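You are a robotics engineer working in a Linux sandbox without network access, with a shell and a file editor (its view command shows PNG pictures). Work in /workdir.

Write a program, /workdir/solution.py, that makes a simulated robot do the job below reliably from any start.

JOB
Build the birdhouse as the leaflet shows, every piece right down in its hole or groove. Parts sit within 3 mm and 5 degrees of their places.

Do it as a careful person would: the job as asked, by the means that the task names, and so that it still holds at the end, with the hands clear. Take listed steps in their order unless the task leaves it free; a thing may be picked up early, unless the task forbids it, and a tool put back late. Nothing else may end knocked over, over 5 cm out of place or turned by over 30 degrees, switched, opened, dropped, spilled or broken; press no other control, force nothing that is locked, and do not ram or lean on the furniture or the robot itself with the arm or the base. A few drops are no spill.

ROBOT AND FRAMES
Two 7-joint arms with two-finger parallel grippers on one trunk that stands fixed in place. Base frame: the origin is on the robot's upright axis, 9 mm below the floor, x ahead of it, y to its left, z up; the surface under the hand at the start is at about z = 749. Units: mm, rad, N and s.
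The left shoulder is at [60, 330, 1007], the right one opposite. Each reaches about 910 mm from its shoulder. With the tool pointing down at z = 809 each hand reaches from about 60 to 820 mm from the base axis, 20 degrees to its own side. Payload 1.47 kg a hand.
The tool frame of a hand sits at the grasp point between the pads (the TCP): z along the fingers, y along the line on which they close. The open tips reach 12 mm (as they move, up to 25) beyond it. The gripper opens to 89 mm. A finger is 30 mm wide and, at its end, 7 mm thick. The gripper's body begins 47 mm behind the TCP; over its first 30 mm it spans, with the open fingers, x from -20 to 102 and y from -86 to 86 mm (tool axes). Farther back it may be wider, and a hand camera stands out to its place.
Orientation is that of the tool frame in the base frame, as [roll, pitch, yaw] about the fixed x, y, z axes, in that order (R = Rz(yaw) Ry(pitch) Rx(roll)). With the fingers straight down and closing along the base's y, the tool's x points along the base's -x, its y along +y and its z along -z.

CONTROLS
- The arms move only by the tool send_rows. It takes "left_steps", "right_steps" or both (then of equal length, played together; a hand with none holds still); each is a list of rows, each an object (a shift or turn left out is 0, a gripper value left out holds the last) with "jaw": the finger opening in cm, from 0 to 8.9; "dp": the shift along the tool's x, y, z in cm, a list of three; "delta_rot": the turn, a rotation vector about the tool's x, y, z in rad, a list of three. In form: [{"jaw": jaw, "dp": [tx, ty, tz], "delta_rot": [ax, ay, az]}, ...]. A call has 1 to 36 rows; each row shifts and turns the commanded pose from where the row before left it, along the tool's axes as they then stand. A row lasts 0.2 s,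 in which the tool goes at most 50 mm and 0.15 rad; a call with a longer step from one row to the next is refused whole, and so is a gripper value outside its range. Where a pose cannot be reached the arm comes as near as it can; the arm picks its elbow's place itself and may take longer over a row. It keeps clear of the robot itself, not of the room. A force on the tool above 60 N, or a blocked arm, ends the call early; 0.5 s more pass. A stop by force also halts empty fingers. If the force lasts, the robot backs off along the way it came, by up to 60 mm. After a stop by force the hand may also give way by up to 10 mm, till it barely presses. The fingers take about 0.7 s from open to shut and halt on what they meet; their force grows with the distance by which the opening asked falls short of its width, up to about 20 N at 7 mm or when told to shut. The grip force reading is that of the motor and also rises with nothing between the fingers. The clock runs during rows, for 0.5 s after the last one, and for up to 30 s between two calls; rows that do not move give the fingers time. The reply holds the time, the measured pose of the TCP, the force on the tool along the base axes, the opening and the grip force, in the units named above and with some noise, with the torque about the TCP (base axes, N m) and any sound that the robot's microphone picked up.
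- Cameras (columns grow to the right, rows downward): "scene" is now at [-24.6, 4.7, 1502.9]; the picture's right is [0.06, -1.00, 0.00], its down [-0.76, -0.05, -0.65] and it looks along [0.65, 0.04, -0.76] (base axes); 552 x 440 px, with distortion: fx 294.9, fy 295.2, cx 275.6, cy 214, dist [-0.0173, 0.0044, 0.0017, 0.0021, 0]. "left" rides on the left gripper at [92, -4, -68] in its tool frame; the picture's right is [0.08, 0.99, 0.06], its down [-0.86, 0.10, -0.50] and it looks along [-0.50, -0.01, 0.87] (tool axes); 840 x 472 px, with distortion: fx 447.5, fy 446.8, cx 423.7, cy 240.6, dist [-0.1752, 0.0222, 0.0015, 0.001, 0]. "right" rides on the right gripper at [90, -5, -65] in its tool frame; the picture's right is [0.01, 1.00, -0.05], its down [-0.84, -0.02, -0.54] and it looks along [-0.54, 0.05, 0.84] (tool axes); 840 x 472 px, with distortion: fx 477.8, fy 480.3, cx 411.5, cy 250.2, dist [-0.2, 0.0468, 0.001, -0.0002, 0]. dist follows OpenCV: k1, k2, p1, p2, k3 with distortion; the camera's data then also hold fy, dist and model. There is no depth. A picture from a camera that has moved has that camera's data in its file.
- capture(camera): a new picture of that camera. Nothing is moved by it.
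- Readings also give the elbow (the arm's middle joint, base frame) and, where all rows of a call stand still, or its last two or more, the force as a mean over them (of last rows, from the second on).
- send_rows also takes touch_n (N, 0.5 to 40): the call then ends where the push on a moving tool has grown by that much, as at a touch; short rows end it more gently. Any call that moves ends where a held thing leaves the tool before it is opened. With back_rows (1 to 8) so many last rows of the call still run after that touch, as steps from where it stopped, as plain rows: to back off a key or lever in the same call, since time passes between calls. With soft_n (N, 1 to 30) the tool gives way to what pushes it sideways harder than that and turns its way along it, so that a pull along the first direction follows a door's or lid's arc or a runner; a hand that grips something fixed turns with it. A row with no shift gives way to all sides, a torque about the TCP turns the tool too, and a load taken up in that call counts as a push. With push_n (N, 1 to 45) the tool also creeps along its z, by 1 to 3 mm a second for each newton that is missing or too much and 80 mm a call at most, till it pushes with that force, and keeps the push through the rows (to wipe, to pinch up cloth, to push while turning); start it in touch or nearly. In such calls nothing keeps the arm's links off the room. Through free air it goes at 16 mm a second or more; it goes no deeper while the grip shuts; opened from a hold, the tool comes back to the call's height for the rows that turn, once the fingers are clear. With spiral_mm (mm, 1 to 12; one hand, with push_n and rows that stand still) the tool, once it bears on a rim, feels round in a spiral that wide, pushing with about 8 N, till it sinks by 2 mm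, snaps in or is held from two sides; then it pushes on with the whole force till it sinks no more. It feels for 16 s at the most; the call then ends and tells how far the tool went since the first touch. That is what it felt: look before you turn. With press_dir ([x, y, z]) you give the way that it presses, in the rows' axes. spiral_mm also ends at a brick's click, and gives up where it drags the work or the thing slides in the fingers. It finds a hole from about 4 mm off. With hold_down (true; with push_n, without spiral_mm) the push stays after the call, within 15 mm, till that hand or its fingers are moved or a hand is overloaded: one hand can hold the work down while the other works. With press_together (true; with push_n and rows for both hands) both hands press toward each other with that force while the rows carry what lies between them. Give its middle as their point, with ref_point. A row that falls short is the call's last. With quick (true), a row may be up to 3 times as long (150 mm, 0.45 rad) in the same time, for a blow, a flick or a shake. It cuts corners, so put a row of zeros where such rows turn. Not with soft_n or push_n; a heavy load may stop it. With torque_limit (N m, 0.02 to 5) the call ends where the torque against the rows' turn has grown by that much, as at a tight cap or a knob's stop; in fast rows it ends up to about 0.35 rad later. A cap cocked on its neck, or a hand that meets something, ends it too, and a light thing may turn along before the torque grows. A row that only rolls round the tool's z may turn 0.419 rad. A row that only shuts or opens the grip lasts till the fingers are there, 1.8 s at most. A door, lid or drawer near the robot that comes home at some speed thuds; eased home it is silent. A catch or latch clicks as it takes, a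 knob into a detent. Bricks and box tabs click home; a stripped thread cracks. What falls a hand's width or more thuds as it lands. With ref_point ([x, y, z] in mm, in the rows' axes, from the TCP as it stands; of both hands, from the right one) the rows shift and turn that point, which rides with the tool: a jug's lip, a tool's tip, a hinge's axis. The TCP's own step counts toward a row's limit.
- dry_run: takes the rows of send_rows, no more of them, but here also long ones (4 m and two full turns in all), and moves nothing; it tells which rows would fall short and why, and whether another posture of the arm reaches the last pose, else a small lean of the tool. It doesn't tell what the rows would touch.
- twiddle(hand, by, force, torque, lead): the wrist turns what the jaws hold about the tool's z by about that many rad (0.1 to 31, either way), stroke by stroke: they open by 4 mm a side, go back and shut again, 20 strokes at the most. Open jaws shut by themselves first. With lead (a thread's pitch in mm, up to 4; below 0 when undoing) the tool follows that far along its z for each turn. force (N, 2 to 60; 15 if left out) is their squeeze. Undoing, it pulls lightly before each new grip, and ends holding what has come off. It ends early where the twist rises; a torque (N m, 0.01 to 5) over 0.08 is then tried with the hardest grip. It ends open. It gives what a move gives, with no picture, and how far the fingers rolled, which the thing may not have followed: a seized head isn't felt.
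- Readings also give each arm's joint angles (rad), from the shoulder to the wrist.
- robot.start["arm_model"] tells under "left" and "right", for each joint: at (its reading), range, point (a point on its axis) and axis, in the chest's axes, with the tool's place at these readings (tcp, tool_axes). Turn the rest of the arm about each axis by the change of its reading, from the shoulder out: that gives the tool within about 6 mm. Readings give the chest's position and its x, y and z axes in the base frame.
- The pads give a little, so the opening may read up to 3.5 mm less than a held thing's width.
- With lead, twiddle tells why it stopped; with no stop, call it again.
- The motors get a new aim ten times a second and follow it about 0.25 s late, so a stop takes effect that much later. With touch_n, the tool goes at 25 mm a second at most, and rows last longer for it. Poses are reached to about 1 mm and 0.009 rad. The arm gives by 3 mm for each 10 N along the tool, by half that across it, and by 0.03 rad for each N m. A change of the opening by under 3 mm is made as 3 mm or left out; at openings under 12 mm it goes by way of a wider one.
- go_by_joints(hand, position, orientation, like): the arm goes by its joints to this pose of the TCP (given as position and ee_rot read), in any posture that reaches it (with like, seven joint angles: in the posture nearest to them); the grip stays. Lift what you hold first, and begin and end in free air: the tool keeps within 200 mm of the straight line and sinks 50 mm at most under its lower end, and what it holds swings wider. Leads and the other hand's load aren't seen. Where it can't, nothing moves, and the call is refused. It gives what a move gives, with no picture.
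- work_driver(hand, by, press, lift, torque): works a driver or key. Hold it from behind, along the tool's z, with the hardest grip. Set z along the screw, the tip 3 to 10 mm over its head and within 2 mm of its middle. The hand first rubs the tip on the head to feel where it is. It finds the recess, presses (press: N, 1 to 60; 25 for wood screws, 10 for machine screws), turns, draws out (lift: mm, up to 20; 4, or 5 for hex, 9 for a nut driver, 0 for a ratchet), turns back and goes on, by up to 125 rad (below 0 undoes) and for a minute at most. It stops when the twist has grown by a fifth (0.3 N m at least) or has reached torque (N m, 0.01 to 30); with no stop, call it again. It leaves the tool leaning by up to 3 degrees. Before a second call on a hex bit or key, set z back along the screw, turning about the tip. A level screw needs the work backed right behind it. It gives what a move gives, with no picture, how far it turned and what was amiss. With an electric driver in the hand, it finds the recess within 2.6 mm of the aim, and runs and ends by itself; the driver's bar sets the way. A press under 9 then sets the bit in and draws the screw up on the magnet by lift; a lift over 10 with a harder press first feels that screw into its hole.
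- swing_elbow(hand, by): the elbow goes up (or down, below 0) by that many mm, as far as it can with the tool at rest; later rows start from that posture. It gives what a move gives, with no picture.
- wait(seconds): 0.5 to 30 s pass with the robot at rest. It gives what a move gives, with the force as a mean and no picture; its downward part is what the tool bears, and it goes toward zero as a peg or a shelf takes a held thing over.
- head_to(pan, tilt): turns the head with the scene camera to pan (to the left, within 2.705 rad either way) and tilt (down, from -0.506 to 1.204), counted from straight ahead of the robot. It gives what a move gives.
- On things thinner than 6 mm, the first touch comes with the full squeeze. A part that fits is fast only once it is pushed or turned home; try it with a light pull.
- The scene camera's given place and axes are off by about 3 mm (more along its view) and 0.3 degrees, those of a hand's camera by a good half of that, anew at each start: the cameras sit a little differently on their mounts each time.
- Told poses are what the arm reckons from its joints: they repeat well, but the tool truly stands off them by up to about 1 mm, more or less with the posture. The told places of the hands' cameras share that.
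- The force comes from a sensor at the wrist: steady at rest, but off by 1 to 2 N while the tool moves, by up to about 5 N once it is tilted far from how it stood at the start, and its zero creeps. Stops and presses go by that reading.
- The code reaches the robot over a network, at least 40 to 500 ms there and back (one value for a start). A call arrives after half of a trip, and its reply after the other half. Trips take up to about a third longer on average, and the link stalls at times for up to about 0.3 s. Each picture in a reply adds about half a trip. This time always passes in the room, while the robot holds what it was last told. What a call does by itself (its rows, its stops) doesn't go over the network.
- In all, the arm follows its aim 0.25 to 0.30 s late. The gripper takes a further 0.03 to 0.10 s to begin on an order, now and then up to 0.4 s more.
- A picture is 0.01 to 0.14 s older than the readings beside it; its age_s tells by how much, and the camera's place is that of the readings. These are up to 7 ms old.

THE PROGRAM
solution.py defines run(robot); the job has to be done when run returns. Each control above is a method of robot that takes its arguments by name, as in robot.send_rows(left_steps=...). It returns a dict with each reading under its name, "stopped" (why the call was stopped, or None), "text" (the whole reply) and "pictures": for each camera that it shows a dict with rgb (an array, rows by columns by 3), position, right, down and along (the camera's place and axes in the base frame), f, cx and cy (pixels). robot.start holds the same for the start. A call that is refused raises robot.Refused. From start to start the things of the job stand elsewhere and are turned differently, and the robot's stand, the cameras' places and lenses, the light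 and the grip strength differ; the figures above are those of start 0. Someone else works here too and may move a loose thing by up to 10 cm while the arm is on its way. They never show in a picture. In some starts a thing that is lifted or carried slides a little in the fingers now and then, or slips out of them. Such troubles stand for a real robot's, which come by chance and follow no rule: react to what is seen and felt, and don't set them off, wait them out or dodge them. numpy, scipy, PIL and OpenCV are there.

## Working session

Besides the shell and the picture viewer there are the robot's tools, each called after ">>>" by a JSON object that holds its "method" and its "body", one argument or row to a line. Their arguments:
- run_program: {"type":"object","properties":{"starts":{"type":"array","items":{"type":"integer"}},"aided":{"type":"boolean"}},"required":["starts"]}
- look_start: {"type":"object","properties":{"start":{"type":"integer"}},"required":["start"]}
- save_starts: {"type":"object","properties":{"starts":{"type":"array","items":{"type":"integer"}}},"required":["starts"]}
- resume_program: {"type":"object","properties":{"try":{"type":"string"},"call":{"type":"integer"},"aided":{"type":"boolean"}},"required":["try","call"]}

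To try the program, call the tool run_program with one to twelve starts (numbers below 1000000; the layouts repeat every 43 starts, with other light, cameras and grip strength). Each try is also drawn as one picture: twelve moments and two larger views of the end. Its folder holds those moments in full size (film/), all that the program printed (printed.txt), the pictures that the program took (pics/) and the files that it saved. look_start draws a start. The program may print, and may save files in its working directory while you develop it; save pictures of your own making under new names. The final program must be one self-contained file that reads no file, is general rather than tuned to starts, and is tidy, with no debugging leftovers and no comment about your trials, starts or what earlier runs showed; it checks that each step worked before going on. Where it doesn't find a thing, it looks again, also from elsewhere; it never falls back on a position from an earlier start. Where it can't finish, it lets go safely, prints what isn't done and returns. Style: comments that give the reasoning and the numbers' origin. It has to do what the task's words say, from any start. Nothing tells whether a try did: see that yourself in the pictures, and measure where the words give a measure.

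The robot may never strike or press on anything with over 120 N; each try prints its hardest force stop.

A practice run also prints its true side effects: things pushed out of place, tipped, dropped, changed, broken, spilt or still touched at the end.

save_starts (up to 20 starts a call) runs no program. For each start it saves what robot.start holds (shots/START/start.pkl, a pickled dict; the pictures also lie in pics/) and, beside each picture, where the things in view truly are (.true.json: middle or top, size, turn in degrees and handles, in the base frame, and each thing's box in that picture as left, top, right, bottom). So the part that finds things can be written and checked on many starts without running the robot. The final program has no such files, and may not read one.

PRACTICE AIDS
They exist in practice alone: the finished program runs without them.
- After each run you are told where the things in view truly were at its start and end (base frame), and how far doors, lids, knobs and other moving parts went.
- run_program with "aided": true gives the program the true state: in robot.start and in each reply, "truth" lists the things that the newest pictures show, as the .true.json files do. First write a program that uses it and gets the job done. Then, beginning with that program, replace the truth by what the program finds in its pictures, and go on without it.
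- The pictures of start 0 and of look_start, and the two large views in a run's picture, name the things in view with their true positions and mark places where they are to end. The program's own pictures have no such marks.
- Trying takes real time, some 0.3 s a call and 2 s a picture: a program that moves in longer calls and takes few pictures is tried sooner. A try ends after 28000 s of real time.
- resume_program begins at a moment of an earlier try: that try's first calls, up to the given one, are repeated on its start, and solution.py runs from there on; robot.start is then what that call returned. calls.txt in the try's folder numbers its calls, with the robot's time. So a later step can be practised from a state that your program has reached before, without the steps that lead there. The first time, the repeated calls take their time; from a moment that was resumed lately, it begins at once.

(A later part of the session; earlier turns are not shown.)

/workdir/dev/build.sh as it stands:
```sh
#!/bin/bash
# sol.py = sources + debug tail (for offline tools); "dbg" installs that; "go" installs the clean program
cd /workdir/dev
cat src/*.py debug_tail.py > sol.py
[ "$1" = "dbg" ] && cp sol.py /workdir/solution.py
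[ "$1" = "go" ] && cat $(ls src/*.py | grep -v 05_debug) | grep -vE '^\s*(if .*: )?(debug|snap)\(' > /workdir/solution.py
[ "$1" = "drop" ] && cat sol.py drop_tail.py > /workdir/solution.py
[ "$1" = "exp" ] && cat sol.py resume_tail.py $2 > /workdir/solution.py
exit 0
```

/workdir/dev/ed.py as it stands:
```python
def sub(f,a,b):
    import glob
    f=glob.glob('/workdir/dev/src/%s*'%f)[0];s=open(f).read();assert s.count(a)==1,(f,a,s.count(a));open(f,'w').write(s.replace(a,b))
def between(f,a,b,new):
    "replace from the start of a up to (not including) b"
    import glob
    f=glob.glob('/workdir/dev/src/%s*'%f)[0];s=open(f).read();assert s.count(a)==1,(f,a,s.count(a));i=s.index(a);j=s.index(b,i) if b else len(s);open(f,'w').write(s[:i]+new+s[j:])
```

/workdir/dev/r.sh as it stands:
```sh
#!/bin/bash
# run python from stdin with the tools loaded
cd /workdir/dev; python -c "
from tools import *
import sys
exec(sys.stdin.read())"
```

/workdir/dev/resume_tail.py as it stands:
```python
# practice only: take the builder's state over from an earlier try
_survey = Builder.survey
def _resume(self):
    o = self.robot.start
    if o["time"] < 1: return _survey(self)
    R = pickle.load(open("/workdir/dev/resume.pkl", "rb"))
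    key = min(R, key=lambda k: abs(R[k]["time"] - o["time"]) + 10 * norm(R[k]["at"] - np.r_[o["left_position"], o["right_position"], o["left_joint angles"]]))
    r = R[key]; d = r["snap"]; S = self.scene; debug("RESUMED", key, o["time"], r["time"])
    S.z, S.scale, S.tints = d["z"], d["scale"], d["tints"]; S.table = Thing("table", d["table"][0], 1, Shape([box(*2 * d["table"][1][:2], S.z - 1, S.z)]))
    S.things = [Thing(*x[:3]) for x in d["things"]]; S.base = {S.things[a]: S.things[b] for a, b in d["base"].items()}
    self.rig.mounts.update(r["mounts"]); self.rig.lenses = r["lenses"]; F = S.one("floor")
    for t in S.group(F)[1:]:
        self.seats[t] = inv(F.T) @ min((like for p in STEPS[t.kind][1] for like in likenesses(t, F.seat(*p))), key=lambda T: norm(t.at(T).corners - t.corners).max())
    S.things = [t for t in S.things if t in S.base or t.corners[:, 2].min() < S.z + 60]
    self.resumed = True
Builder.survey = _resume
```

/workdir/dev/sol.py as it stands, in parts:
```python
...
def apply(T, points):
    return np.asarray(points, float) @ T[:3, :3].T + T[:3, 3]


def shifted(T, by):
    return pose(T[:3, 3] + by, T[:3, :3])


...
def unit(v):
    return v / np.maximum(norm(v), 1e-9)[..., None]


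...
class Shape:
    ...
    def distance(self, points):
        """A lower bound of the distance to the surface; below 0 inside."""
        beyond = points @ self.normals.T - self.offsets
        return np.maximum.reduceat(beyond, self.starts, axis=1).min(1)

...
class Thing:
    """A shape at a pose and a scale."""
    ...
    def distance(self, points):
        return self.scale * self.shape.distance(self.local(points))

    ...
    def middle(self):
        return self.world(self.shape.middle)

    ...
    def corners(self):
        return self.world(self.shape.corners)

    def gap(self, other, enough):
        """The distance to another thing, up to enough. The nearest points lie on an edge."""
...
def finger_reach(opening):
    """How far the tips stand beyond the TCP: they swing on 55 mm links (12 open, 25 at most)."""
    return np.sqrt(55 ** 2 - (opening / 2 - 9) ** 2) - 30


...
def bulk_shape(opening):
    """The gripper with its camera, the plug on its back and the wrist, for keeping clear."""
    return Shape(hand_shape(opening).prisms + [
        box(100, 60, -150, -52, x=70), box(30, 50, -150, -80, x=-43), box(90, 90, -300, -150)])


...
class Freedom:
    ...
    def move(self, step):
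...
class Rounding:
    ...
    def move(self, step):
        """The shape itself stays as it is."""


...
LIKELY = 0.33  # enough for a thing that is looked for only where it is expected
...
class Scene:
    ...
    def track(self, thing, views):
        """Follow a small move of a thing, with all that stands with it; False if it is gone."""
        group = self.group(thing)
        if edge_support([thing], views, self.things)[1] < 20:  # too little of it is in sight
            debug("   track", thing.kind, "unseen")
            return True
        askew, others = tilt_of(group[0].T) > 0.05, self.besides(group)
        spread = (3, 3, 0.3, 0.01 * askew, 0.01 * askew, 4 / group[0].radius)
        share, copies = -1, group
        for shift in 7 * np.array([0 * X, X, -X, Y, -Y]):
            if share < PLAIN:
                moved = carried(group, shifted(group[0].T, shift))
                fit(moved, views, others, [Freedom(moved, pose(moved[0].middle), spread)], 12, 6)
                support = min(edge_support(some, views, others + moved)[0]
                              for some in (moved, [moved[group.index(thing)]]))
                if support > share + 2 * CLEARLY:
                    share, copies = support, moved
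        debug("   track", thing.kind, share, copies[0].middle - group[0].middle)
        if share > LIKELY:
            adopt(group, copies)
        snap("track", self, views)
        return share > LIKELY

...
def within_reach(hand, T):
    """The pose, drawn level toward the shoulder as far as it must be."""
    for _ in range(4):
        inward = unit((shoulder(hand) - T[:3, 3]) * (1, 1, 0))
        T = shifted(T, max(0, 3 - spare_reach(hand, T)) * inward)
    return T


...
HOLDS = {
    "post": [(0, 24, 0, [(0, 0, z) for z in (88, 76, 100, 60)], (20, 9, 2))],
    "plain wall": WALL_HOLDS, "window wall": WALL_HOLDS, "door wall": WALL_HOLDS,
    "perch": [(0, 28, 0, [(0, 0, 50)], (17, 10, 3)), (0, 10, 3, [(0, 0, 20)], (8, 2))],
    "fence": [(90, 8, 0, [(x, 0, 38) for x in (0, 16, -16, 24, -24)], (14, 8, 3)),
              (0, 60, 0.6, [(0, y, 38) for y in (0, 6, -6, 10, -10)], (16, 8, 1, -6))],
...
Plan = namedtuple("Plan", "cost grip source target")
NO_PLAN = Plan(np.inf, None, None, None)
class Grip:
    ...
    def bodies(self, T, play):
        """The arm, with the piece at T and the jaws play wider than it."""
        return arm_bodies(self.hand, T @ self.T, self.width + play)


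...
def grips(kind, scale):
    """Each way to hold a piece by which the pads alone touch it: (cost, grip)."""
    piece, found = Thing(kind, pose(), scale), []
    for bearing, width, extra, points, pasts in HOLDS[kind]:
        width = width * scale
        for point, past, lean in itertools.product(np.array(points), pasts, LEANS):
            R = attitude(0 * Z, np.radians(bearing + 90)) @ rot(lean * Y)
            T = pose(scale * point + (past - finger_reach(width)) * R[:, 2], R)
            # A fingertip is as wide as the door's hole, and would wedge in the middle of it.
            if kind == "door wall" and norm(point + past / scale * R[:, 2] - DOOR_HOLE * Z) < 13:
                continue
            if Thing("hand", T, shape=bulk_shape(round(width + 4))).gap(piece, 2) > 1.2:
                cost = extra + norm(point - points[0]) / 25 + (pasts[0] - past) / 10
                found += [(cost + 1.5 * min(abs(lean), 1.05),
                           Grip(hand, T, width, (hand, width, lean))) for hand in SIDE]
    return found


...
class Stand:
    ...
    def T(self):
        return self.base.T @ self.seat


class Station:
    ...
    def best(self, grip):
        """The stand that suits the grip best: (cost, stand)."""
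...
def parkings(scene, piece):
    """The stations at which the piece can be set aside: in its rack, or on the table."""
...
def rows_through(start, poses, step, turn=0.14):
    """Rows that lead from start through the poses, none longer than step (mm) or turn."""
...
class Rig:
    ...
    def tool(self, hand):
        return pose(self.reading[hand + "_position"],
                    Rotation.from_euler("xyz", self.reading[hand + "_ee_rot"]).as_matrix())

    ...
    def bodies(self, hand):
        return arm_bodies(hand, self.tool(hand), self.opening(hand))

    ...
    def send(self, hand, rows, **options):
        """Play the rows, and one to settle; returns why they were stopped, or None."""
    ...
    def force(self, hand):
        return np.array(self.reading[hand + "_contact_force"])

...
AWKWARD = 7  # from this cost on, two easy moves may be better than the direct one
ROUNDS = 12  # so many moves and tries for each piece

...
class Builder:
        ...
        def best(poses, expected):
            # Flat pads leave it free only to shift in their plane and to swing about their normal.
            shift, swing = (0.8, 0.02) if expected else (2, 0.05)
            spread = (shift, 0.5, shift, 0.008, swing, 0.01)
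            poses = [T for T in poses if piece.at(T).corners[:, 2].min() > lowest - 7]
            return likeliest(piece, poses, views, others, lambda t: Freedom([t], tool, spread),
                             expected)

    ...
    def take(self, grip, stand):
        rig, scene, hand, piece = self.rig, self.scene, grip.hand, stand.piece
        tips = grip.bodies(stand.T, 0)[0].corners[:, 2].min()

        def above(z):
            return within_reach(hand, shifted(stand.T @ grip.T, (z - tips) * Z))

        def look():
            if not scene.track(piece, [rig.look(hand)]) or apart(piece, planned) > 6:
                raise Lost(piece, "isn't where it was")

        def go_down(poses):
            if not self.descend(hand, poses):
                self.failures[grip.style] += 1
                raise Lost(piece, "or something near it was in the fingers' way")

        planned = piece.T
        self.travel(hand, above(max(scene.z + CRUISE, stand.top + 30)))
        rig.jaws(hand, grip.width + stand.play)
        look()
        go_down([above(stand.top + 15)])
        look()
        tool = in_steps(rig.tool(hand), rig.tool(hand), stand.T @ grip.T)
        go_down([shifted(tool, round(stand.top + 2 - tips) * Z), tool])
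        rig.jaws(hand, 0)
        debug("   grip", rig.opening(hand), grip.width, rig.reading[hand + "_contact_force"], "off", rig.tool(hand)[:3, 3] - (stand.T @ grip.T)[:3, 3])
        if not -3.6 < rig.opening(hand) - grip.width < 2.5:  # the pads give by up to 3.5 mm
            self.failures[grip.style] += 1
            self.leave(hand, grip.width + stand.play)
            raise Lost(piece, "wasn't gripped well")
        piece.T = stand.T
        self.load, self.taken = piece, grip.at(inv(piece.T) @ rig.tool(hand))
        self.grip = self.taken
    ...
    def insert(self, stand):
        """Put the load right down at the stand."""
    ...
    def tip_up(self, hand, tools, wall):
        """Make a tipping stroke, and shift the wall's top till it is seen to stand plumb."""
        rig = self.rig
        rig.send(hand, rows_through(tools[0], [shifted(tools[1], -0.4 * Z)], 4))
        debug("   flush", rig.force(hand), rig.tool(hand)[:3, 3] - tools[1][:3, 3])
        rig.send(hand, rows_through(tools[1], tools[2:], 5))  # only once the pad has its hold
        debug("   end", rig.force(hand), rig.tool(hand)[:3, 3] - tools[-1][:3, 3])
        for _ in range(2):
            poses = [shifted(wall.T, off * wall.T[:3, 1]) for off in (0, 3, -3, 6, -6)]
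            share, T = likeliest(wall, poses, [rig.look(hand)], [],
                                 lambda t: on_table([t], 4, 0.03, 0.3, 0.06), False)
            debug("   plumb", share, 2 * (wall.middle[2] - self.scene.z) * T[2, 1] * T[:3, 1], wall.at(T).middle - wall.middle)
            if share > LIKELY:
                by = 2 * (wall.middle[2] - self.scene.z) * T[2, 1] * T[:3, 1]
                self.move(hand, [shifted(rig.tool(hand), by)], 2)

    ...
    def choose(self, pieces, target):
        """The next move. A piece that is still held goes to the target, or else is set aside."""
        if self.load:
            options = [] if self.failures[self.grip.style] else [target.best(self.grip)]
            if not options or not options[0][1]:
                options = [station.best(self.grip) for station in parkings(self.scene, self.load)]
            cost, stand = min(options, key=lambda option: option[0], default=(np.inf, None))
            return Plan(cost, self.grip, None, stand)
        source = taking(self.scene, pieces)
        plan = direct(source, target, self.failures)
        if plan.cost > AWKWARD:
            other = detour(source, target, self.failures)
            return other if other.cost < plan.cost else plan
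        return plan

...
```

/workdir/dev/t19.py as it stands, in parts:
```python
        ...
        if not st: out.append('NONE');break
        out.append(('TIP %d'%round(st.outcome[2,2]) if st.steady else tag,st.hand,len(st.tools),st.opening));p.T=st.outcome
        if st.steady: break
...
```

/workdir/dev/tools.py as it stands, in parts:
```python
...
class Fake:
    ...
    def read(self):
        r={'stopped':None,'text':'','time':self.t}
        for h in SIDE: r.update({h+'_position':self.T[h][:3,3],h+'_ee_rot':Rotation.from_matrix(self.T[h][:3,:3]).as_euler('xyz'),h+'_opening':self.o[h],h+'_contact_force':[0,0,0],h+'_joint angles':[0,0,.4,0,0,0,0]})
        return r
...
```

```bash
cd /workdir/dev; cp -r src src_036; sed -i 's/st\.steady/st.tips/g' t19.py t21.py; cat > /tmp/p.py <<'EOF'
from ed import *
sub('60','''            if Thing("hand", T, shape=bulk_shape(round(width + 4))).gap(piece, 2) > 1.2:
''','''            pad = apply(T, [(x, width / 2 - 1, finger_reach(width) - back)
                            for x in (-8, 0, 8) for back in (3, 9, 15)])
            if (piece.distance(pad).min() < 1.5
                    and Thing("hand", T, shape=bulk_shape(round(width + 4))).gap(piece, 2) > 1.2):
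''')
sub('80','''        tips = grip.bodies(stand.T, 0)[0].corners[:, 2].min()

        def above(z):
            return within_reach(hand, shifted(stand.T @ grip.T, (z - tips) * Z))
''','''        tips = grip.bodies(stand.T, 0)[0].corners[:, 2].min()
        # Onto a piece that lies askew, the pads come the last stretch along its faces.
        across = (stand.T @ grip.T)[:3, 1] * (not stand.sink)
        entry = np.round((stand.top + 2 - tips) * Z - 25 * across[2] * across)

        def above(z):
            return within_reach(hand, shifted(stand.T @ grip.T, (*entry[:2], z - tips)))
''')
sub('80','''        go_down([shifted(tool, round(stand.top + 2 - tips) * Z), tool])
''','''        go_down([shifted(tool, entry), shifted(tool, (*entry[:2], min(entry[2], 25))), tool])
''')
sub('80','ROUNDS = 12 ','ROUNDS = 20 ')
sub('80','''            if share > LIKELY:
                by = 2 * (wall.middle[2] - self.scene.z) * T[2, 1] * T[:3, 1]
                self.move(hand, [shifted(rig.tool(hand), by)], 2)
''','''            if share > LIKELY and rig.force(hand)[2] > free + 1:
                by = 2 * (wall.middle[2] - self.scene.z) * T[2, 1] * T[:3, 1]
                self.move(hand, [shifted(rig.tool(hand), by + ahead)], 2)
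''')
sub('80','''        rig = self.rig
        rig.send(hand, rows_through(tools[0], [shifted(tools[1], -0.4 * Z)], 4))
''','''        rig = self.rig
        ahead = 2 * unit(tools[1][:3, 3] - tools[0][:3, 3])  # the finger springs back so far
        rig.send(hand, rows_through(tools[0], [shifted(tools[1], -0.4 * Z)], 4))
''')
sub('80',''' and rig.force(hand)[2] > free + 1:''',':')
sub('80','''            options = [] if self.failures[self.grip.style] else [target.best(self.grip)]
            if not options or not options[0][1]:
                options = [station.best(self.grip) for station in parkings(self.scene, self.load)]
            cost, stand = min(options, key=lambda option: option[0], default=(np.inf, None))
            return Plan(cost, self.grip, None, stand)
''','''            aside = sorted((station.best(self.grip) for station in parkings(self.scene, self.load)),
                           key=lambda option: option[0])
            options = [option for option in [target.best(self.grip)] + aside if option[1]]
            if not options:
                return NO_PLAN
            cost, stand = options[self.failures[self.grip.style] % len(options)]
            return Plan(cost, self.grip, None, stand)
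''')
EOF
python3 - <<'EOF'
import sys; sys.path.insert(0,'/workdir/dev'); exec(open('/tmp/p.py').read())
EOF
./build.sh; ./r.sh <<'EOF'
import importlib.util
for k in HOLDS: print(k,len(grips(k,1.0)))
print(sorted({(round(g.width),g.style[2]) for c,g in grips('fence',1.0) if g.style[2]>=0}))
print([(np.round(g.T[:3,3]+g.T[:3,2]*finger_reach(60)),round(c,1)) for c,g in grips('fence',1.0) if g.style==('left',60,1.57)])
EOF
```

```text
post 410
plain wall 304
window wall 304
door wall 232
perch 158
fence 1322
ceiling 20
roof 72
chimney 150
[(8, 0), (8, 0.15), (8, 0.3), (8, 0.5), (8, 0.65), (8, 0.8), (8, 1.05), (8, 1.3), (8, 1.57), (8, 1.9), (8, 2.3), (60, 0), (60, 0.15), (60, 0.3), (60, 0.5), (60, 0.65), (60, 0.8), (60, 1.05), (60, 1.3), (60, 1.57), (60, 1.9), (60, 2.3)]
[(array([ 0., 16., 38.]), np.float64(2.2)), (array([ 0.,  8., 38.]), np.float64(3.0)), (array([ 0.,  1., 38.]), np.float64(3.7)), (array([ 0., 14., 38.]), np.float64(3.2)), (array([ 0.,  7., 38.]), np.float64(3.9)), (array([-0.,  0., 38.]), np.float64(4.6)), (array([ 0., 10., 38.]), np.float64(2.4)), (array([ 0.,  2., 38.]), np.float64(3.2)), (array([ 0., 18., 38.]), np.float64(3.4)), (array([ 0., 11., 38.]), np.float64(4.1)), (array([-0.,  4., 38.]), np.float64(4.8)), (array([ 0.,  6., 38.]), np.float64(2.6)), (array([ 0., -2., 38.]), np.float64(3.4))]
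```

```bash
cd /workdir/dev; sed -i 's/piece.distance(pad).min() < 1.5/piece.distance(pad).min() < 0/' src/60_plans.py; ./build.sh; nproc; free -g | head -2; (timeout 560 python3 t21.py $(seq 0 23) > o0.txt 2>&1 &); timeout 560 python3 t21.py $(seq 24 46) > o1.txt 2>&1; cut -c1-260 o0.txt o1.txt
```

```text
2
               total        used        free      shared  buff/cache   available
Mem:               3           0           3           0           0           3
0 plain wall [606.92 161.24 211.5 ] [-0. -0.  1.] ["PLAN 0.2 ('left', 0) floor"] 0
1 window wall [409.66 100.54  14.59] [-0.23  0.97 -0.01] [('to', 'r', 19, 50), ('TIP 1', 'r', 11, 20), "PLAN 0.8 ('left', 0) floor"] 6
2 window wall [648.43 206.94 320.35] [ 0.   -0.01  1.  ] ["PLAN 1.2 ('left', 0.3) floor"] 0
3 door wall [676.11 344.54 160.14] [0. 0. 1.] ["PLAN 0.8 ('left', 0) floor"] 0
4 perch [556.25  74.83  48.62] [-0.    0.01 -1.  ] [('open', 'l', 10, 0), ('open', 'l', 10, 0), ('open', 'l', 3, 0), ('open', 'l', 3, 0), ('open', 'l', 3, 0), ('open', 'l', 3, 0)] 32
5 fence [ 536.18 -354.08    4.35] [ 0.  1. -0.] [('open', 'r', 14, 50), "PLAN 8.2 ('right', 1.05) post rack"] 18
6 plain wall [ 560.63 -200.93   26.04] [0.   1.   0.01] [('to', 'r', 12, 50), ('TIP 1', 'r', 11, 20), "PLAN 0.3 ('right', 0) floor"] 10
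7 window wall [ 433.03 -248.97    3.67] [0.01 1.   0.01] [('to', 'r', 4, 50), ('TIP 1', 'r', 11, 20), "PLAN 0.1 ('right', 0) floor"] 4
8 window wall [ 552.26 -231.81   31.  ] [-0.    1.    0.01] [('to', 'r', 12, 50), ('TIP 1', 'r', 11, 20), "PLAN 0.0 ('right', 0) floor"] 4
9 perch [ 298.34 -102.35  191.  ] [-0.13 -0.89  0.44] ["PLAN 0.9 ('right', 0.15) floor"] 1
10 fence [553.79 251.27  28.77] [ 1. -0.  0.] ["PLAN 6.8 ('left', 1.05) table"] 7
11 fence [563.23 266.07  14.84] [0.01 0.87 0.5 ] ["PLAN 5.1 ('left', 0.65) floor"] 3
12 plain wall [ 334.34 -180.71    4.18] [-0.  1. -0.] [('to', 'r', 3, 50), ('to', 'r', 26, 0), ('TIP 1', 'r', 11, 20), "PLAN 0.1 ('right', 0) floor"] 13
13 window wall [ 593.99 -326.14  161.96] [ 0.01 -0.    1.  ] ["PLAN 0.1 ('right', 0) floor"] 0
14 door wall [ 613.77 -278.4    70.96] [-1. -0. -0.] ["PLAN 3.5 ('right', -0.5) floor"] 1
15 perch [720.6   -8.35  29.39] [-0. -0.  1.] ["PLAN 0.8 ('left', 0.3) floor"] 1
16 fence [517.94  81.41   5.72] [0.01 1.   0.01] [('open', 'l', 4, 0), "PLAN 6.3 ('right', 1.05) floor"] 11
17 plain wall [728.34 388.89 200.04] [-0. -0.  1.] ["PLAN 2.2 ('left', 0.3) floor"] 0
24 window wall [670.9  252.77  30.66] [-0.58  0.82  0.01] [('to', 'l', 62, 0), ('to', 'l', 5, 50), ('TIP 1', 'l', 11, 20), "PLAN 0.1 ('left', 0) floor"] 12
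25 window wall [596.79 292.88  23.83] [-0.11  0.95 -0.29] [('to', 'l', 22, 0), ('to', 'l', 18, 50), ('TIP 1', 'l', 11, 20), "PLAN 1.9 ('left', 0) floor"] 8
26 door wall [601.1  389.08 214.09] [-0.  0.  1.] ["PLAN 0.8 ('left', 0) floor"] 0
27 perch [511.08  87.77  51.27] [0.01 0.   1.  ] ["PLAN 0.9 ('left', 0.15) floor"] 1
28 fence [542.57 -33.91  51.24] [0.01 0.02 1.  ] ["PLAN 2.8 ('right', 0.3) floor"] 3
29 fence [558.82 -83.59  28.44] [-0.    1.    0.02] ["PLAN 6.3 ('left', 1.05) floor"] 3
30 post [422.4   64.31  34.35] [ 0.01  1.   -0.  ] ["PLAN 5.4 ('left', 1.05) floor"] 1
31 plain wall [ 380.43 -250.85   54.57] [-0.  0.  1.] ["PLAN 0.0 ('right', 0) floor"] 0
32 window wall [431.49  49.41  70.23] [ 0.   -0.26  0.97] ["PLAN 3.1 ('left', 0) floor"] 3
33 window wall [ 446.51 -238.11   24.  ] [-0.05  0.98 -0.18] [('to', 'r', 28, 50), ('TIP 1', 'r', 11, 20), "PLAN 0.0 ('right', 0) floor"] 6
34 door wall [567.3  -10.46  16.99] [ 0.08  0.98 -0.2 ] [('to', 'r', 6, 50), ('TIP 1', 'r', 11, 20), "PLAN 1.4 ('right', 0) floor"] 5
35 perch [ 649.77 -476.99   28.72] [ 0. -0.  1.] ["PLAN 0.7 ('right', -0.15) floor"] 1
36 fence [667.93 226.2   50.48] [-0.   -0.01  1.  ] ["PLAN 1.9 ('left', 0) floor"] 2
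37 fence [552.77 -88.17   3.96] [-0.01  1.    0.01] ["PLAN 9.2 ('right', 1.05) table"] 14
38 plain wall [764.64   4.19   1.99] [ 0.    1.   -0.01] [('open', 'r', 9, 50), ('open', 'r', 4, 50), ('open', 'r', 4, 50), ('open', 'r', 4, 50), ('open', 'r', 4, 50), ('open', 'r', 4, 50)] 10
39 window wall [648.34  97.87   2.25] [0.   1.   0.01] [('to', 'l', 6, 50), ('TIP 1', 'l', 11, 20), "PLAN 1.1 ('left', 0.15) floor"] 8
40 window wall [667.97  75.84 211.02] [0.   0.01 1.  ] ["PLAN 0.9 ('left', 0.3) floor"] 0
41 door wall [761.8  247.88 210.27] [-0.  0.  1.] ["PLAN 3.5 ('left', 0.65) floor"] 0
42 perch [ 769.15 -108.5     9.41] [0.85 0.48 0.2 ] ["PLAN 11.2 ('right', -1.3) table"] 14
43 fence [ 674.61 -178.47   24.74] [0.01 1.   0.05] [('open', 'r', 25, 50), "PLAN 9.0 ('right', 1.05) post rack"] 16
44 fence [ 595.67 -208.75    3.09] [0.01 1.01 0.02] [('open', 'r', 6, 50), ('open', 'r', 22, 50), "PLAN 6.7 ('right', 1.05) floor"] 16
45 post [720.93 -82.67  20.31] [-0.99 -0.01 -0.17] ["PLAN 13.5 ('right', -1.9) table"] 5
46 post [ 562.62 -471.43   12.23] [ 0.    1.   -0.01] [('open', 'r', 6, 50), "PLAN 5.6 ('right', 1.05) floor"] 3
```

```bash
cd /workdir/dev; cut -c1-260 o0.txt | tail -6; cat t7.py t17.py t11.py | head -80; cat debug_tail.py
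```

```text
15 perch [720.6   -8.35  29.39] [-0. -0.  1.] ["PLAN 0.8 ('left', 0.3) floor"] 1
16 fence [517.94  81.41   5.72] [0.01 1.   0.01] [('open', 'l', 4, 0), "PLAN 6.3 ('right', 1.05) floor"] 11
17 plain wall [728.34 388.89 200.04] [-0. -0.  1.] ["PLAN 2.2 ('left', 0.3) floor"] 0
18 window wall [679.21 146.76  43.36] [-0.    0.9   0.43] ['NONE'] 23
19 window wall [765.72 280.2   23.44] [-0.06  0.92 -0.38] [('to', 'l', 32, 50), ('TIP 1', 'l', 11, 20), "PLAN 2.2 ('left', 0.5) floor"] 5
20 door wall [658.51 253.41 199.43] [-0.  0.  1.] ["PLAN 1.2 ('left', 0) floor"] 0
from tools import *
import sys
log=[]
sol.debug=lambda *a: log.append('%s %.2f'%(a[1],a[2]))
for s in map(int,sys.argv[1:]):
    V=load_views(s);V=[V[i] for i in (0,1,2,3,4,9,10,11,12)]
    t=time.time();S=Scene();S.find_table(V);log.clear();m=S.find_missing(V,.485)
    TT=true_things(s);bad=[]
    for th in S.things:
        c=[q for q in TT if q.kind==th.kind]
        if not c: continue
        e=min(norm(q.centre-th.middle) if q.lying else apart(th,q.T) for q in c)
        if e>5.5: bad.append((th.kind,round(e,1).item()))
    print(s,'%.0fs'%(time.time()-t),m,'z %.1f/%.0f s %.3f/%.3f'%(S.z,TT[0].T[2,3],S.scale,TT[0].scale),', '.join(log),bad,flush=True)
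    pickle.dump((S.z,S.scale,S.table.T,S.table.shape.high,[(t.kind,t.T,t.scale) for t in S.things]),open(f'scene{s}.pkl','wb'))
# finder test on the surveys of recorded runs
from tools import *
import sys,resource
log=[]
sol.debug=lambda *a: log.append('%s %.2f'%(a[1][:6],a[2]))
for s in map(int,sys.argv[1:]):
    V=survey_views(Rec(s),9)
    t=time.time();S=Scene();S.find_table(V);log.clear();m=S.find_missing(V,.485)
    TT=true_things(s);bad=[]
    for th in S.things:
        c=[q for q in TT if q.kind==th.kind]
        if c and min(apart(th,q.T) for q in c)>6: bad.append((th.kind,round(min(apart(th,q.T) for q in c),1).item()))
    print(s,'%.0fs'%(time.time()-t),resource.getrusage(0).ru_maxrss//1000,m,', '.join(log),bad[:3],flush=True)
from tools import *
import sys
Scene.track=lambda *a:True
Builder.sits=lambda *a:True
Builder.measure=lambda *a:True
Rig.borne=lambda *a:0
r=Fake(int(sys.argv[1]));t=time.time()
try: sol._run(r)
finally: print('\n'.join(l for l in LOG if l.split()[0] not in('error','down','seen','grip','found','plan','unwound')),r.t,time.time()-t)


import pickle, traceback, time
FOREARM.made = ("forearm", 0)
def _tag(fn, name):
    def f(o):
        s = fn(o); s.made = (name, o); return s
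    return f
hand_shape = _tag(hand_shape, "hand"); bulk_shape = _tag(bulk_shape, "bulk")
PICS, CALLS = [], []
_init = View.__init__
def _view(self, picture, *a, **k):
    _init(self, picture, *a, **k); self.number = picture.get("number"); self.first = self.T.copy()
View.__init__ = _view
_LAST = {}
def _truth(things):
    for t in things:
        if any(w in t["name"] for w in ("floor", "block", "leaflet")):
            c = np.array(t["centre"]); o = _LAST.setdefault(t["name"], c)
            if norm(c - o) > 4: debug("   TRUTH MOVED", t["name"], c - o); _LAST[t["name"]] = c
class Recorder:
    def __init__(self, robot): self.r = robot; self.start = robot.start; self.Refused = robot.Refused
    def __getattr__(self, name):
        def call(**k):
            try: out = getattr(self.r, name)(**k)
            except self.r.Refused as e:
                debug("REFUSED", name, str(e)[:300]); CALLS.append((name, k, str(e), len(LOG))); raise
            if name == "capture" and out.get("truth"): _truth(out["truth"])
            if "sound" in out.get("text", "") or "thud" in out.get("text", ""): debug("   HEARD", [l for l in out["text"].split("\n") if "sound" in l or "thud" in l])
            for p in (out.get("pictures") or {}).values():
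                p["number"] = len(PICS); PICS.append({**p, "rgb": cv2.imencode(".png", p["rgb"])[1]})
            CALLS.append((name, k, {**out, "pictures": {c: p["number"] for c, p in (out.get("pictures") or {}).items()}}, len(LOG)))
            return out
        return call
_run = run
def run(robot):
    t = time.process_time()
    try: _run(Recorder(robot))
    except Exception:
        debug(traceback.format_exc()); print(LOG[-1][-200:])
    open("log.txt", "w").write("\n".join(LOG) + "\n")
    pickle.dump(dict(pics=PICS, calls=CALLS, snaps=SNAPS, start={k: v for k, v in robot.start.items() if k != "pictures"}), open("rec.pkl", "wb"))
    print("cpu %.0f pics %d calls %d" % (time.process_time() - t, len(PICS), len(CALLS)))
View.rgb = property(lambda self: self.fine / np.float32(128))
```

```bash
cd /workdir/dev; pkill -f t21.py; (timeout 500 python3 t17.py 6 8 10 11 13 14 > o0.txt 2>&1 &); timeout 500 python3 t17.py 15 17 18 19 20 28 > o1.txt 2>&1; sleep 10; cut -c1-200 o0.txt o1.txt; ./build.sh dbg; df -h /workdir | tail -1; du -sh /workdir/runs
```

```text
6 28s 322 [] roof 0.67, floor 0.77, post r 0.70, wall r 0.71, ceilin 0.77, leafle 0.84 []
8 29s 332 [] roof 0.69, floor 0.81, post r 0.68, wall r 0.76, ceilin 0.77, leafle 0.82 []
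10 28s 332 [] roof 0.67, floor 0.80, post r 0.66, wall r 0.71, ceilin 0.68, leafle 0.84 []
11 29s 335 [] roof 0.65, floor 0.75, post r 0.71, wall r 0.75, ceilin 0.77, leafle 0.84 [('post', 64.2)]
13 28s 363 [] roof 0.68, floor 0.77, post r 0.71, wall r 0.75, ceilin 0.76, leafle 0.83 []
14 28s 363 [] roof 0.60, floor 0.81, post r 0.67, wall r 0.77, ceilin 0.78, leafle 0.61 []
15 27s 325 [] roof 0.65, floor 0.76, post r 0.73, wall r 0.76, ceilin 0.80, leafle 0.85 []
17 28s 357 [] roof 0.61, floor 0.76, post r 0.66, wall r 0.69, ceilin 0.73, leafle 0.80 []
18 28s 357 [] roof 0.64, floor 0.78, post r 0.63, wall r 0.71, ceilin 0.73, leafle 0.76 []
19 28s 357 [] roof 0.63, floor 0.73, post r 0.70, wall r 0.72, ceilin 0.72, leafle 0.76 []
20 28s 357 [] roof 0.66, floor 0.78, post r 0.70, wall r 0.73, ceilin 0.77, leafle 0.79 []
28 27s 357 [] roof 0.61, floor 0.76, post r 0.69, wall r 0.69, ceilin 0.77, leafle 0.89 []
/dev/vda        252G  8.8G   73G  11% /
7.2G	/workdir/runs
```

>>> {"method": "run_program", "body": {
  "starts": [129,130,131,132,133,134,136,138]
}}

```text
start 129: the program ran to its end; ended at 889 s after 534 calls; force stops 0; side effects: none; picture: runs/037_start129/film.png
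truly, at the start (base frame, mm): birdhouse floor middle [609.0, 4.0, 760.0], turned -107.0 degrees; grooved corner post middle [697.0, -204.0, 818.0], turned 107.0 degrees; grooved corner post middle [715.0, -264.0, 818.0], turned 107.0 degrees; grooved corner post middle [734.0, -325.0, 818.0], turned -161.0 degrees; grooved corner post middle [753.0, -385.0, 818.0], turned 107.0 degrees; pink door wall middle [616.0, 374.0, 806.0], turned 105.0 degrees; cream window wall middle [647.0, 256.0, 806.0], turned 105.0 degrees; green plain wall middle [730.0, 277.0, 806.0], turned 105.0 degrees; cream window wall middle [699.0, 396.0, 806.0], turned 105.0 degrees; picket fence middle [622.0, -236.0, 784.0], turned 107.0 degrees; picket fence middle [673.0, -401.0, 784.0], turned 107.0 degrees; yellow perch middle [821.0, -414.0, 776.0], turned -172.0 degrees; pine ceiling board middle [519.0, -285.0, 765.0], turned 109.0 degrees; blue roof middle [487.0, 237.0, 791.0], turned 99.0 degrees; red chimney middle [802.0, -331.0, 771.0], turned 8.0 degrees; post block middle [684.0, -307.0, 761.0], turned -73.0 degrees
truly, at the end (base frame, mm): birdhouse floor middle [610.0, 4.0, 760.0], turned -107.0 degrees; grooved corner post middle [699.0, 30.0, 816.0], turned -107.0 degrees; grooved corner post middle [567.0, -38.0, 816.0], turned -18.0 degrees; grooved corner post middle [599.0, 62.0, 816.0], turned 162.0 degrees; pink door wall middle [584.0, 11.0, 817.0], turned 72.0 degrees; cream window wall middle [650.0, 46.0, 817.0], turned 162.0 degrees; picket fence middle [516.0, -17.0, 782.0], turned -108.0 degrees; picket fence middle [545.0, 74.0, 782.0], turned -108.0 degrees; yellow perch middle [553.0, 22.0, 784.0], turned -177.0 degrees; pine ceiling board middle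 [634.0, -4.0, 882.0], turned 162.0 degrees; blue roof middle [634.0, -4.0, 917.0], turned 72.0 degrees; red chimney middle [635.0, -3.0, 969.0], turned 72.0 degrees
The birdhouse is built.
cpu 147 pics 155 calls 534

start 130: the program ran to its end; ended at 932 s after 571 calls; force stops 0; side effects: none; picture: runs/037_start130/film.png
truly, at the start (base frame, mm): birdhouse floor middle [503.0, 20.0, 760.0], turned 13.0 degrees; grooved corner post middle [680.0, -228.0, 824.0], turned 86.0 degrees; grooved corner post middle [675.0, -297.0, 824.0], turned 86.0 degrees; grooved corner post middle [671.0, -366.0, 824.0], turned 86.0 degrees; grooved corner post middle [666.0, -435.0, 824.0], turned 86.0 degrees; pink door wall middle [661.0, 368.0, 811.0], turned 78.0 degrees; cream window wall middle [569.0, 388.0, 811.0], turned 78.0 degrees; green plain wall middle [632.0, 237.0, 811.0], turned 78.0 degrees; cream window wall middle [540.0, 257.0, 811.0], turned 78.0 degrees; picket fence middle [591.0, -231.0, 787.0], turned 86.0 degrees; picket fence middle [578.0, -419.0, 787.0], turned 86.0 degrees; yellow perch middle [443.0, -383.0, 778.0], turned -6.0 degrees; pine ceiling board middle [448.0, -240.0, 766.0], turned -103.0 degrees; blue roof middle [413.0, 291.0, 795.0], turned -111.0 degrees; red chimney middle [501.0, -439.0, 773.0], turned -108.0 degrees; post block middle [626.0, -328.0, 761.0], turned -94.0 degrees
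truly, at the end (base frame, mm): birdhouse floor middle [503.0, 21.0, 760.0], turned 13.0 degrees; grooved corner post middle [541.0, 117.0, 822.0], turned 14.0 degrees; grooved corner post middle [429.0, 90.0, 822.0], turned 103.0 degrees; grooved corner post middle [454.0, -22.0, 822.0], turned 103.0 degrees; pink door wall middle [511.0, -10.0, 824.0], turned 13.0 degrees; green plain wall middle [485.0, 103.0, 824.0], turned 13.0 degrees; cream window wall middle [442.0, 34.0, 824.0], turned -77.0 degrees; picket fence middle [473.0, -80.0, 785.0], turned 13.0 degrees; yellow perch middle [518.0, -43.0, 787.0], turned -80.0 degrees; pine ceiling board middle [498.0, 47.0, 894.0], turned -77.0 degrees; blue roof middle [499.0, 47.0, 932.0], turned -167.0 degrees; red chimney middle [499.0, 47.0, 990.0], turned -78.0 degrees; wall block middle [600.0, 313.0, 761.0], turned -102.0 degrees
the roof isn't where it was; trying again
The birdhouse is built.
cpu 138 pics 162 calls 571

start 131: the program ran to its end; ended at 986 s after 521 calls; force stops 0; side effects: none; picture: runs/037_start131/film.png
truly, at the start (base frame, mm): birdhouse floor middle [518.0, -11.0, 749.0], turned 12.0 degrees; grooved corner post middle [728.0, -169.0, 806.0], turned 91.0 degrees; grooved corner post middle [730.0, -231.0, 806.0], turned 91.0 degrees; grooved corner post middle [731.0, -293.0, 806.0], turned 91.0 degrees; grooved corner post middle [732.0, -355.0, 806.0], turned 91.0 degrees; pink door wall middle [658.0, 302.0, 795.0], turned 107.0 degrees; cream window wall middle [623.0, 417.0, 795.0], turned -73.0 degrees; green plain wall middle [542.0, 393.0, 795.0], turned -73.0 degrees; cream window wall middle [577.0, 277.0, 795.0], turned 107.0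 degrees; picket fence middle [648.0, -179.0, 773.0], turned -89.0 degrees; picket fence middle [652.0, -348.0, 773.0], turned 91.0 degrees; yellow perch middle [583.0, -268.0, 765.0], turned 51.0 degrees; pine ceiling board middle [420.0, -232.0, 755.0], turned 76.0 degrees; blue roof middle [409.0, 312.0, 780.0], turned -81.0 degrees; red chimney middle [457.0, -360.0, 760.0], turned 170.0 degrees; wall block middle [600.0, 347.0, 750.0], turned -73.0 degrees
truly, at the end (base frame, mm): birdhouse floor middle [521.0, -11.0, 749.0], turned 13.0 degrees; grooved corner post middle [476.0, -49.0, 804.0], turned 103.0 degrees; grooved corner post middle [555.0, 74.0, 804.0], turned 14.0 degrees; grooved corner post middle [454.0, 52.0, 804.0], turned 103.0 degrees; cream window wall middle [465.0, 2.0, 806.0], turned -78.0 degrees; green plain wall middle [504.0, 63.0, 806.0], turned 11.0 degrees; picket fence middle [493.0, -101.0, 771.0], turned -167.0 degrees; pine ceiling board middle [516.0, 13.0, 869.0], turned 103.0 degrees; blue roof middle [516.0, 13.0, 904.0], turned -167.0 degrees; red chimney middle [517.0, 14.0, 955.0], turned -167.0 degrees; wall block middle [601.0, 347.0, 750.0], turned -73.0 degrees
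The birdhouse is built.
cpu 131 pics 155 calls 521

start 132: the program ran to its end; ended at 943 s after 549 calls; force stops 0; side effects: none; picture: runs/037_start132/film.png
truly, at the start (base frame, mm): birdhouse floor middle [603.0, -155.0, 755.0], turned -105.0 degrees; grooved corner post middle [684.0, 19.0, 817.0], turned -98.0 degrees; grooved corner post middle [694.0, 86.0, 817.0], turned -98.0 degrees; grooved corner post middle [704.0, 153.0, 817.0], turned 169.0 degrees; grooved corner post middle [714.0, 220.0, 817.0], turned -98.0 degrees; pink door wall middle [659.0, -529.0, 804.0], turned 78.0 degrees; cream window wall middle [686.0, -400.0, 804.0], turned 78.0 degrees; green plain wall middle [595.0, -381.0, 804.0], turned 78.0 degrees; cream window wall middle [568.0, -510.0, 804.0], turned 78.0 degrees; picket fence middle [772.0, 15.0, 781.0], turned -98.0 degrees; picket fence middle [799.0, 198.0, 781.0], turned -98.0 degrees; yellow perch middle [750.0, -420.0, 772.0], turned 12.0 degrees; pine ceiling board middle [462.0, -408.0, 761.0], turned -29.0 degrees; blue roof middle [561.0, 142.0, 789.0], turned -15.0 degrees; red chimney middle [719.0, -556.0, 767.0], turned -101.0 degrees; wall block middle [627.0, -455.0, 756.0], turned 78.0 degrees
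truly, at the end (base frame, mm): birdhouse floor middle [603.0, -155.0, 755.0], turned -105.0 degrees; grooved corner post middle [698.0, -122.0, 815.0], turned 165.0 degrees; grooved corner post middle [588.0, -93.0, 815.0], turned 165.0 degrees; grooved corner post middle [560.0, -202.0, 815.0], turned -107.0 degrees; pink door wall middle [575.0, -147.0, 817.0], turned -104.0 degrees; cream window wall middle [643.0, -108.0, 817.0], turned -15.0 degrees; picket fence middle [504.0, -182.0, 779.0], turned -105.0 degrees; picket fence middle [530.0, -83.0, 779.0], turned -105.0 degrees; yellow perch middle [541.0, -139.0, 781.0], turned 20.0 degrees; pine ceiling board middle [629.0, -162.0, 886.0], turned -15.0 degrees; blue roof middle [630.0, -161.0, 923.0], turned -105.0 degrees; red chimney middle [630.0, -161.0, 979.0], turned -15.0 degrees
the floor isn't where it was; trying again
The birdhouse is built.
cpu 133 pics 161 calls 549

start 133: the program ran to its end; ended at 1023 s after 579 calls; force stops 0; side effects: none; picture: runs/037_start133/film.png
truly, at the start (base frame, mm): birdhouse floor middle [628.0, -148.0, 744.0], turned -8.0 degrees; grooved corner post middle [704.0, 43.0, 804.0], turned -107.0 degrees; grooved corner post middle [723.0, 105.0, 804.0], turned -107.0 degrees; grooved corner post middle [742.0, 167.0, 804.0], turned -107.0 degrees; grooved corner post middle [762.0, 228.0, 804.0], turned -107.0 degrees; pink door wall middle [600.0, -512.0, 792.0], turned 76.0 degrees; cream window wall middle [715.0, -411.0, 792.0], turned 76.0 degrees; green plain wall middle [685.0, -533.0, 792.0], turned -104.0 degrees; cream window wall middle [629.0, -391.0, 792.0], turned -104.0 degrees; picket fence middle [786.0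, 27.0, 769.0], turned -107.0 degrees; picket fence middle [839.0, 195.0, 769.0], turned -107.0 degrees; yellow perch middle [372.0, -490.0, 761.0], turned 49.0 degrees; pine ceiling board middle [476.0, -351.0, 750.0], turned -169.0 degrees; blue roof middle [579.0, 140.0, 777.0], turned -29.0 degrees; red chimney middle [507.0, -546.0, 756.0], turned -38.0 degrees; wall block middle [657.0, -462.0, 745.0], turned 76.0 degrees
truly, at the end (base frame, mm): birdhouse floor middle [628.0, -148.0, 744.0], turned -8.0 degrees; grooved corner post middle [692.0, -77.0, 802.0], turned 172.0 degrees; grooved corner post middle [586.0, -62.0, 802.0], turned 172.0 degrees; grooved corner post middle [570.0, -169.0, 802.0], turned 172.0 degrees; cream window wall middle [579.0, -115.0, 803.0], turned 82.0 degrees; green plain wall middle [639.0, -70.0, 803.0], turned -7.0 degrees; picket fence middle [665.0, -239.0, 767.0], turned -8.0 degrees; picket fence middle [568.0, -226.0, 767.0], turned -8.0 degrees; pine ceiling board middle [632.0, -123.0, 869.0], turned 172.0 degrees; blue roof middle [633.0, -124.0, 905.0], turned -8.0 degrees; red chimney middle [633.0, -124.0, 958.0], turned -8.0 degrees
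the floor isn't where it was; trying again
The birdhouse is built.
cpu 135 pics 169 calls 579

start 134: the program ran to its end; ended at 908 s after 568 calls; force stops 0; side effects: none; picture: runs/037_start134/film.png
truly, at the start (base frame, mm): birdhouse floor middle [566.0, 110.0, 759.0], turned 28.0 degrees; grooved corner post middle [712.0, -77.0, 816.0], turned 88.0 degrees; grooved corner post middle [709.0, -138.0, 816.0], turned 87.0 degrees; grooved corner post middle [706.0, -200.0, 816.0], turned 87.0 degrees; grooved corner post middle [703.0, -262.0, 816.0], turned 87.0 degrees; pink door wall middle [708.0, 384.0, 804.0], turned 121.0 degrees; cream window wall middle [574.0, 444.0, 804.0], turned 121.0 degrees; green plain wall middle [635.0, 341.0, 804.0], turned 121.0 degrees; cream window wall middle [647.0, 487.0, 804.0], turned 121.0 degrees; picket fence middle [632.0, -81.0, 783.0], turned 87.0 degrees; picket fence middle [624.0, -250.0, 783.0], turned 87.0 degrees; yellow perch middle [786.0, -386.0, 775.0], turned 7.0 degrees; pine ceiling board middle [503.0, -242.0, 764.0], turned -79.0 degrees; blue roof middle [441.0, 375.0, 790.0], turned -12.0 degrees; red chimney middle [803.0, -179.0, 770.0], turned -177.0 degrees; wall block middle [641.0, 414.0, 760.0], turned -59.0 degrees
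truly, at the end (base frame, mm): birdhouse floor middle [568.0, 110.0, 759.0], turned 28.0 degrees; grooved corner post middle [535.0, 62.0, 814.0], turned 118.0 degrees; grooved corner post middle [627.0, 110.0, 814.0], turned 28.0 degrees; grooved corner post middle [487.0, 153.0, 814.0], turned 28.0 degrees; grooved corner post middle [578.0, 201.0, 814.0], turned 28.0 degrees; cream window wall middle [602.0, 155.0, 815.0], turned 118.0 degrees; green plain wall middle [532.0, 177.0, 815.0], turned -152.0 degrees; cream window wall middle [511.0, 107.0, 815.0], turned 118.0 degrees; picket fence middle [564.0, 16.0, 781.0], turned 28.0 degrees; picket fence middle [648.0, 59.0, 781.0], turned 28.0 degrees; pine ceiling board middle [558.0, 131.0, 878.0], turned -62.0 degrees; blue roof middle [558.0, 131.0, 913.0], turned -152.0 degrees; red chimney middle [559.0, 131.0, 964.0], turned -63.0 degrees
the chimney isn't where it was; trying again
The birdhouse is built.
cpu 166 pics 162 calls 568

start 136: the program ran to its end; ended at 931 s after 538 calls; force stops 0; side effects: none; picture: runs/037_start136/film.png
truly, at the start (base frame, mm): birdhouse floor middle [462.0, -20.0, 754.0], turned -177.0 degrees; grooved corner post middle [617.0, -171.0, 817.0], turned -168.0 degrees; grooved corner post middle [629.0, -239.0, 817.0], turned 99.0 degrees; grooved corner post middle [640.0, -307.0, 817.0], turned 99.0 degrees; grooved corner post middle [651.0, -375.0, 817.0], turned 99.0 degrees; pink door wall middle [299.0, 225.0, 804.0], turned 97.0 degrees; cream window wall middle [283.0, 358.0, 804.0], turned 97.0 degrees; green plain wall middle [393.0, 236.0, 804.0], turned -83.0 degrees; cream window wall middle [376.0, 369.0, 804.0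], turned -83.0 degrees; picket fence middle [531.0, -195.0, 781.0], turned 99.0 degrees; picket fence middle [562.0, -380.0, 781.0], turned 99.0 degrees; yellow perch middle [291.0, -22.0, 772.0], turned 161.0 degrees; pine ceiling board middle [361.0, -255.0, 760.0], turned 27.0 degrees; blue roof middle [548.0, 249.0, 789.0], turned 41.0 degrees; red chimney middle [605.0, -451.0, 766.0], turned 82.0 degrees; post block middle [588.0, -281.0, 755.0], turned -81.0 degrees
truly, at the end (base frame, mm): birdhouse floor middle [463.0, -20.0, 754.0], turned -177.0 degrees; grooved corner post middle [404.0, 8.0, 815.0], turned 93.0 degrees; grooved corner post middle [519.0, 13.0, 815.0], turned 93.0 degrees; grooved corner post middle [409.0, -108.0, 815.0], turned -178.0 degrees; pink door wall middle [462.0, 10.0, 817.0], turned -177.0 degrees; green plain wall middle [467.0, -105.0, 817.0], turned 3.0 degrees; cream window wall middle [407.0, -50.0, 817.0], turned 93.0 degrees; picket fence middle [510.0, 73.0, 779.0], turned -177.0 degrees; picket fence middle [406.0, 69.0, 779.0], turned -177.0 degrees; yellow perch middle [460.0, 45.0, 780.0], turned 168.0 degrees; pine ceiling board middle [465.0, -48.0, 887.0], turned 3.0 degrees; blue roof middle [464.0, -49.0, 925.0], turned 3.0 degrees; red chimney middle [465.0, -48.0, 982.0], turned -177.0 degrees; wall block middle [338.0, 297.0, 755.0], turned -83.0 degrees; post block middle [588.0, -281.0, 755.0], turned -81.0 degrees
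The birdhouse is built.
cpu 133 pics 155 calls 538

start 138: the program ran to its end; ended at 143 s after 56 calls; force stops 0; side effects: none; picture: runs/037_start138/film.png
truly, at the start (base frame, mm): birdhouse floor middle [612.0, -59.0, 756.0], turned -86.0 degrees; grooved corner post middle [774.0, -278.0, 819.0], turned 69.0 degrees; grooved corner post middle [750.0, -342.0, 819.0], turned 69.0 degrees; grooved corner post middle [726.0, -406.0, 819.0], turned 69.0 degrees; pink door wall middle [744.0, 298.0, 806.0], turned 83.0 degrees; cream window wall middle [651.0, 309.0, 806.0], turned 83.0 degrees; green plain wall middle [635.0, 177.0, 806.0], turned 83.0 degrees; cream window wall middle [727.0, 166.0, 806.0], turned 83.0 degrees; picket fence middle [688.0, -256.0, 782.0], turned 69.0 degrees; picket fence middle [622.0, -431.0, 782.0], turned 69.0 degrees; yellow perch middle [440.0, -50.0, 773.0], turned -41.0 degrees; pine ceiling board middle [509.0, -330.0, 761.0], turned -104.0 degrees; blue roof middle [498.0, 289.0, 790.0], turned -1.0 degrees; red chimney middle [646.0, -368.0, 780.0], turned 69.0 degrees; post block middle [694.0, -358.0, 757.0], turned -111.0 degrees
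truly, at the end (base frame, mm): birdhouse floor middle [612.0, -59.0, 756.0], turned -86.0 degrees; grooved corner post middle [774.0, -278.0, 819.0], turned 69.0 degrees; grooved corner post middle [750.0, -342.0, 819.0], turned 69.0 degrees; grooved corner post middle [726.0, -406.0, 819.0], turned 69.0 degrees; grooved corner post middle [702.0, -471.0, 819.0], turned 69.0 degrees; pink door wall middle [744.0, 298.0, 806.0], turned 83.0 degrees; cream window wall middle [651.0, 309.0, 806.0], turned 83.0 degrees; green plain wall middle [635.0, 177.0, 806.0], turned 83.0 degrees; cream window wall middle [727.0, 166.0, 806.0], turned 83.0 degrees; picket fence middle [688.0, -256.0, 782.0], turned 69.0 degrees; picket fence middle [622.0, -431.0, 782.0], turned 69.0 degrees; yellow perch middle [440.0, -50.0, 773.0], turned -41.0 degrees; pine ceiling board middle [509.0, -330.0, 761.0], turned -104.0 degrees; blue roof middle [498.0, 289.0, 790.0], turned -1.0 degrees; red chimney middle [646.0, -368.0, 780.0], turned 69.0 degrees
 in snap
    base={scene.things.index(a): scene.things.index(b) for a, b in scene.base.items()},
          ~~~~~~~~~~~~~~~~~~^^^
ValueError: <<run_path>.Thing object at 0x7f45f19118d0> is not in list

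cpu 83 pics 15 calls 56
```

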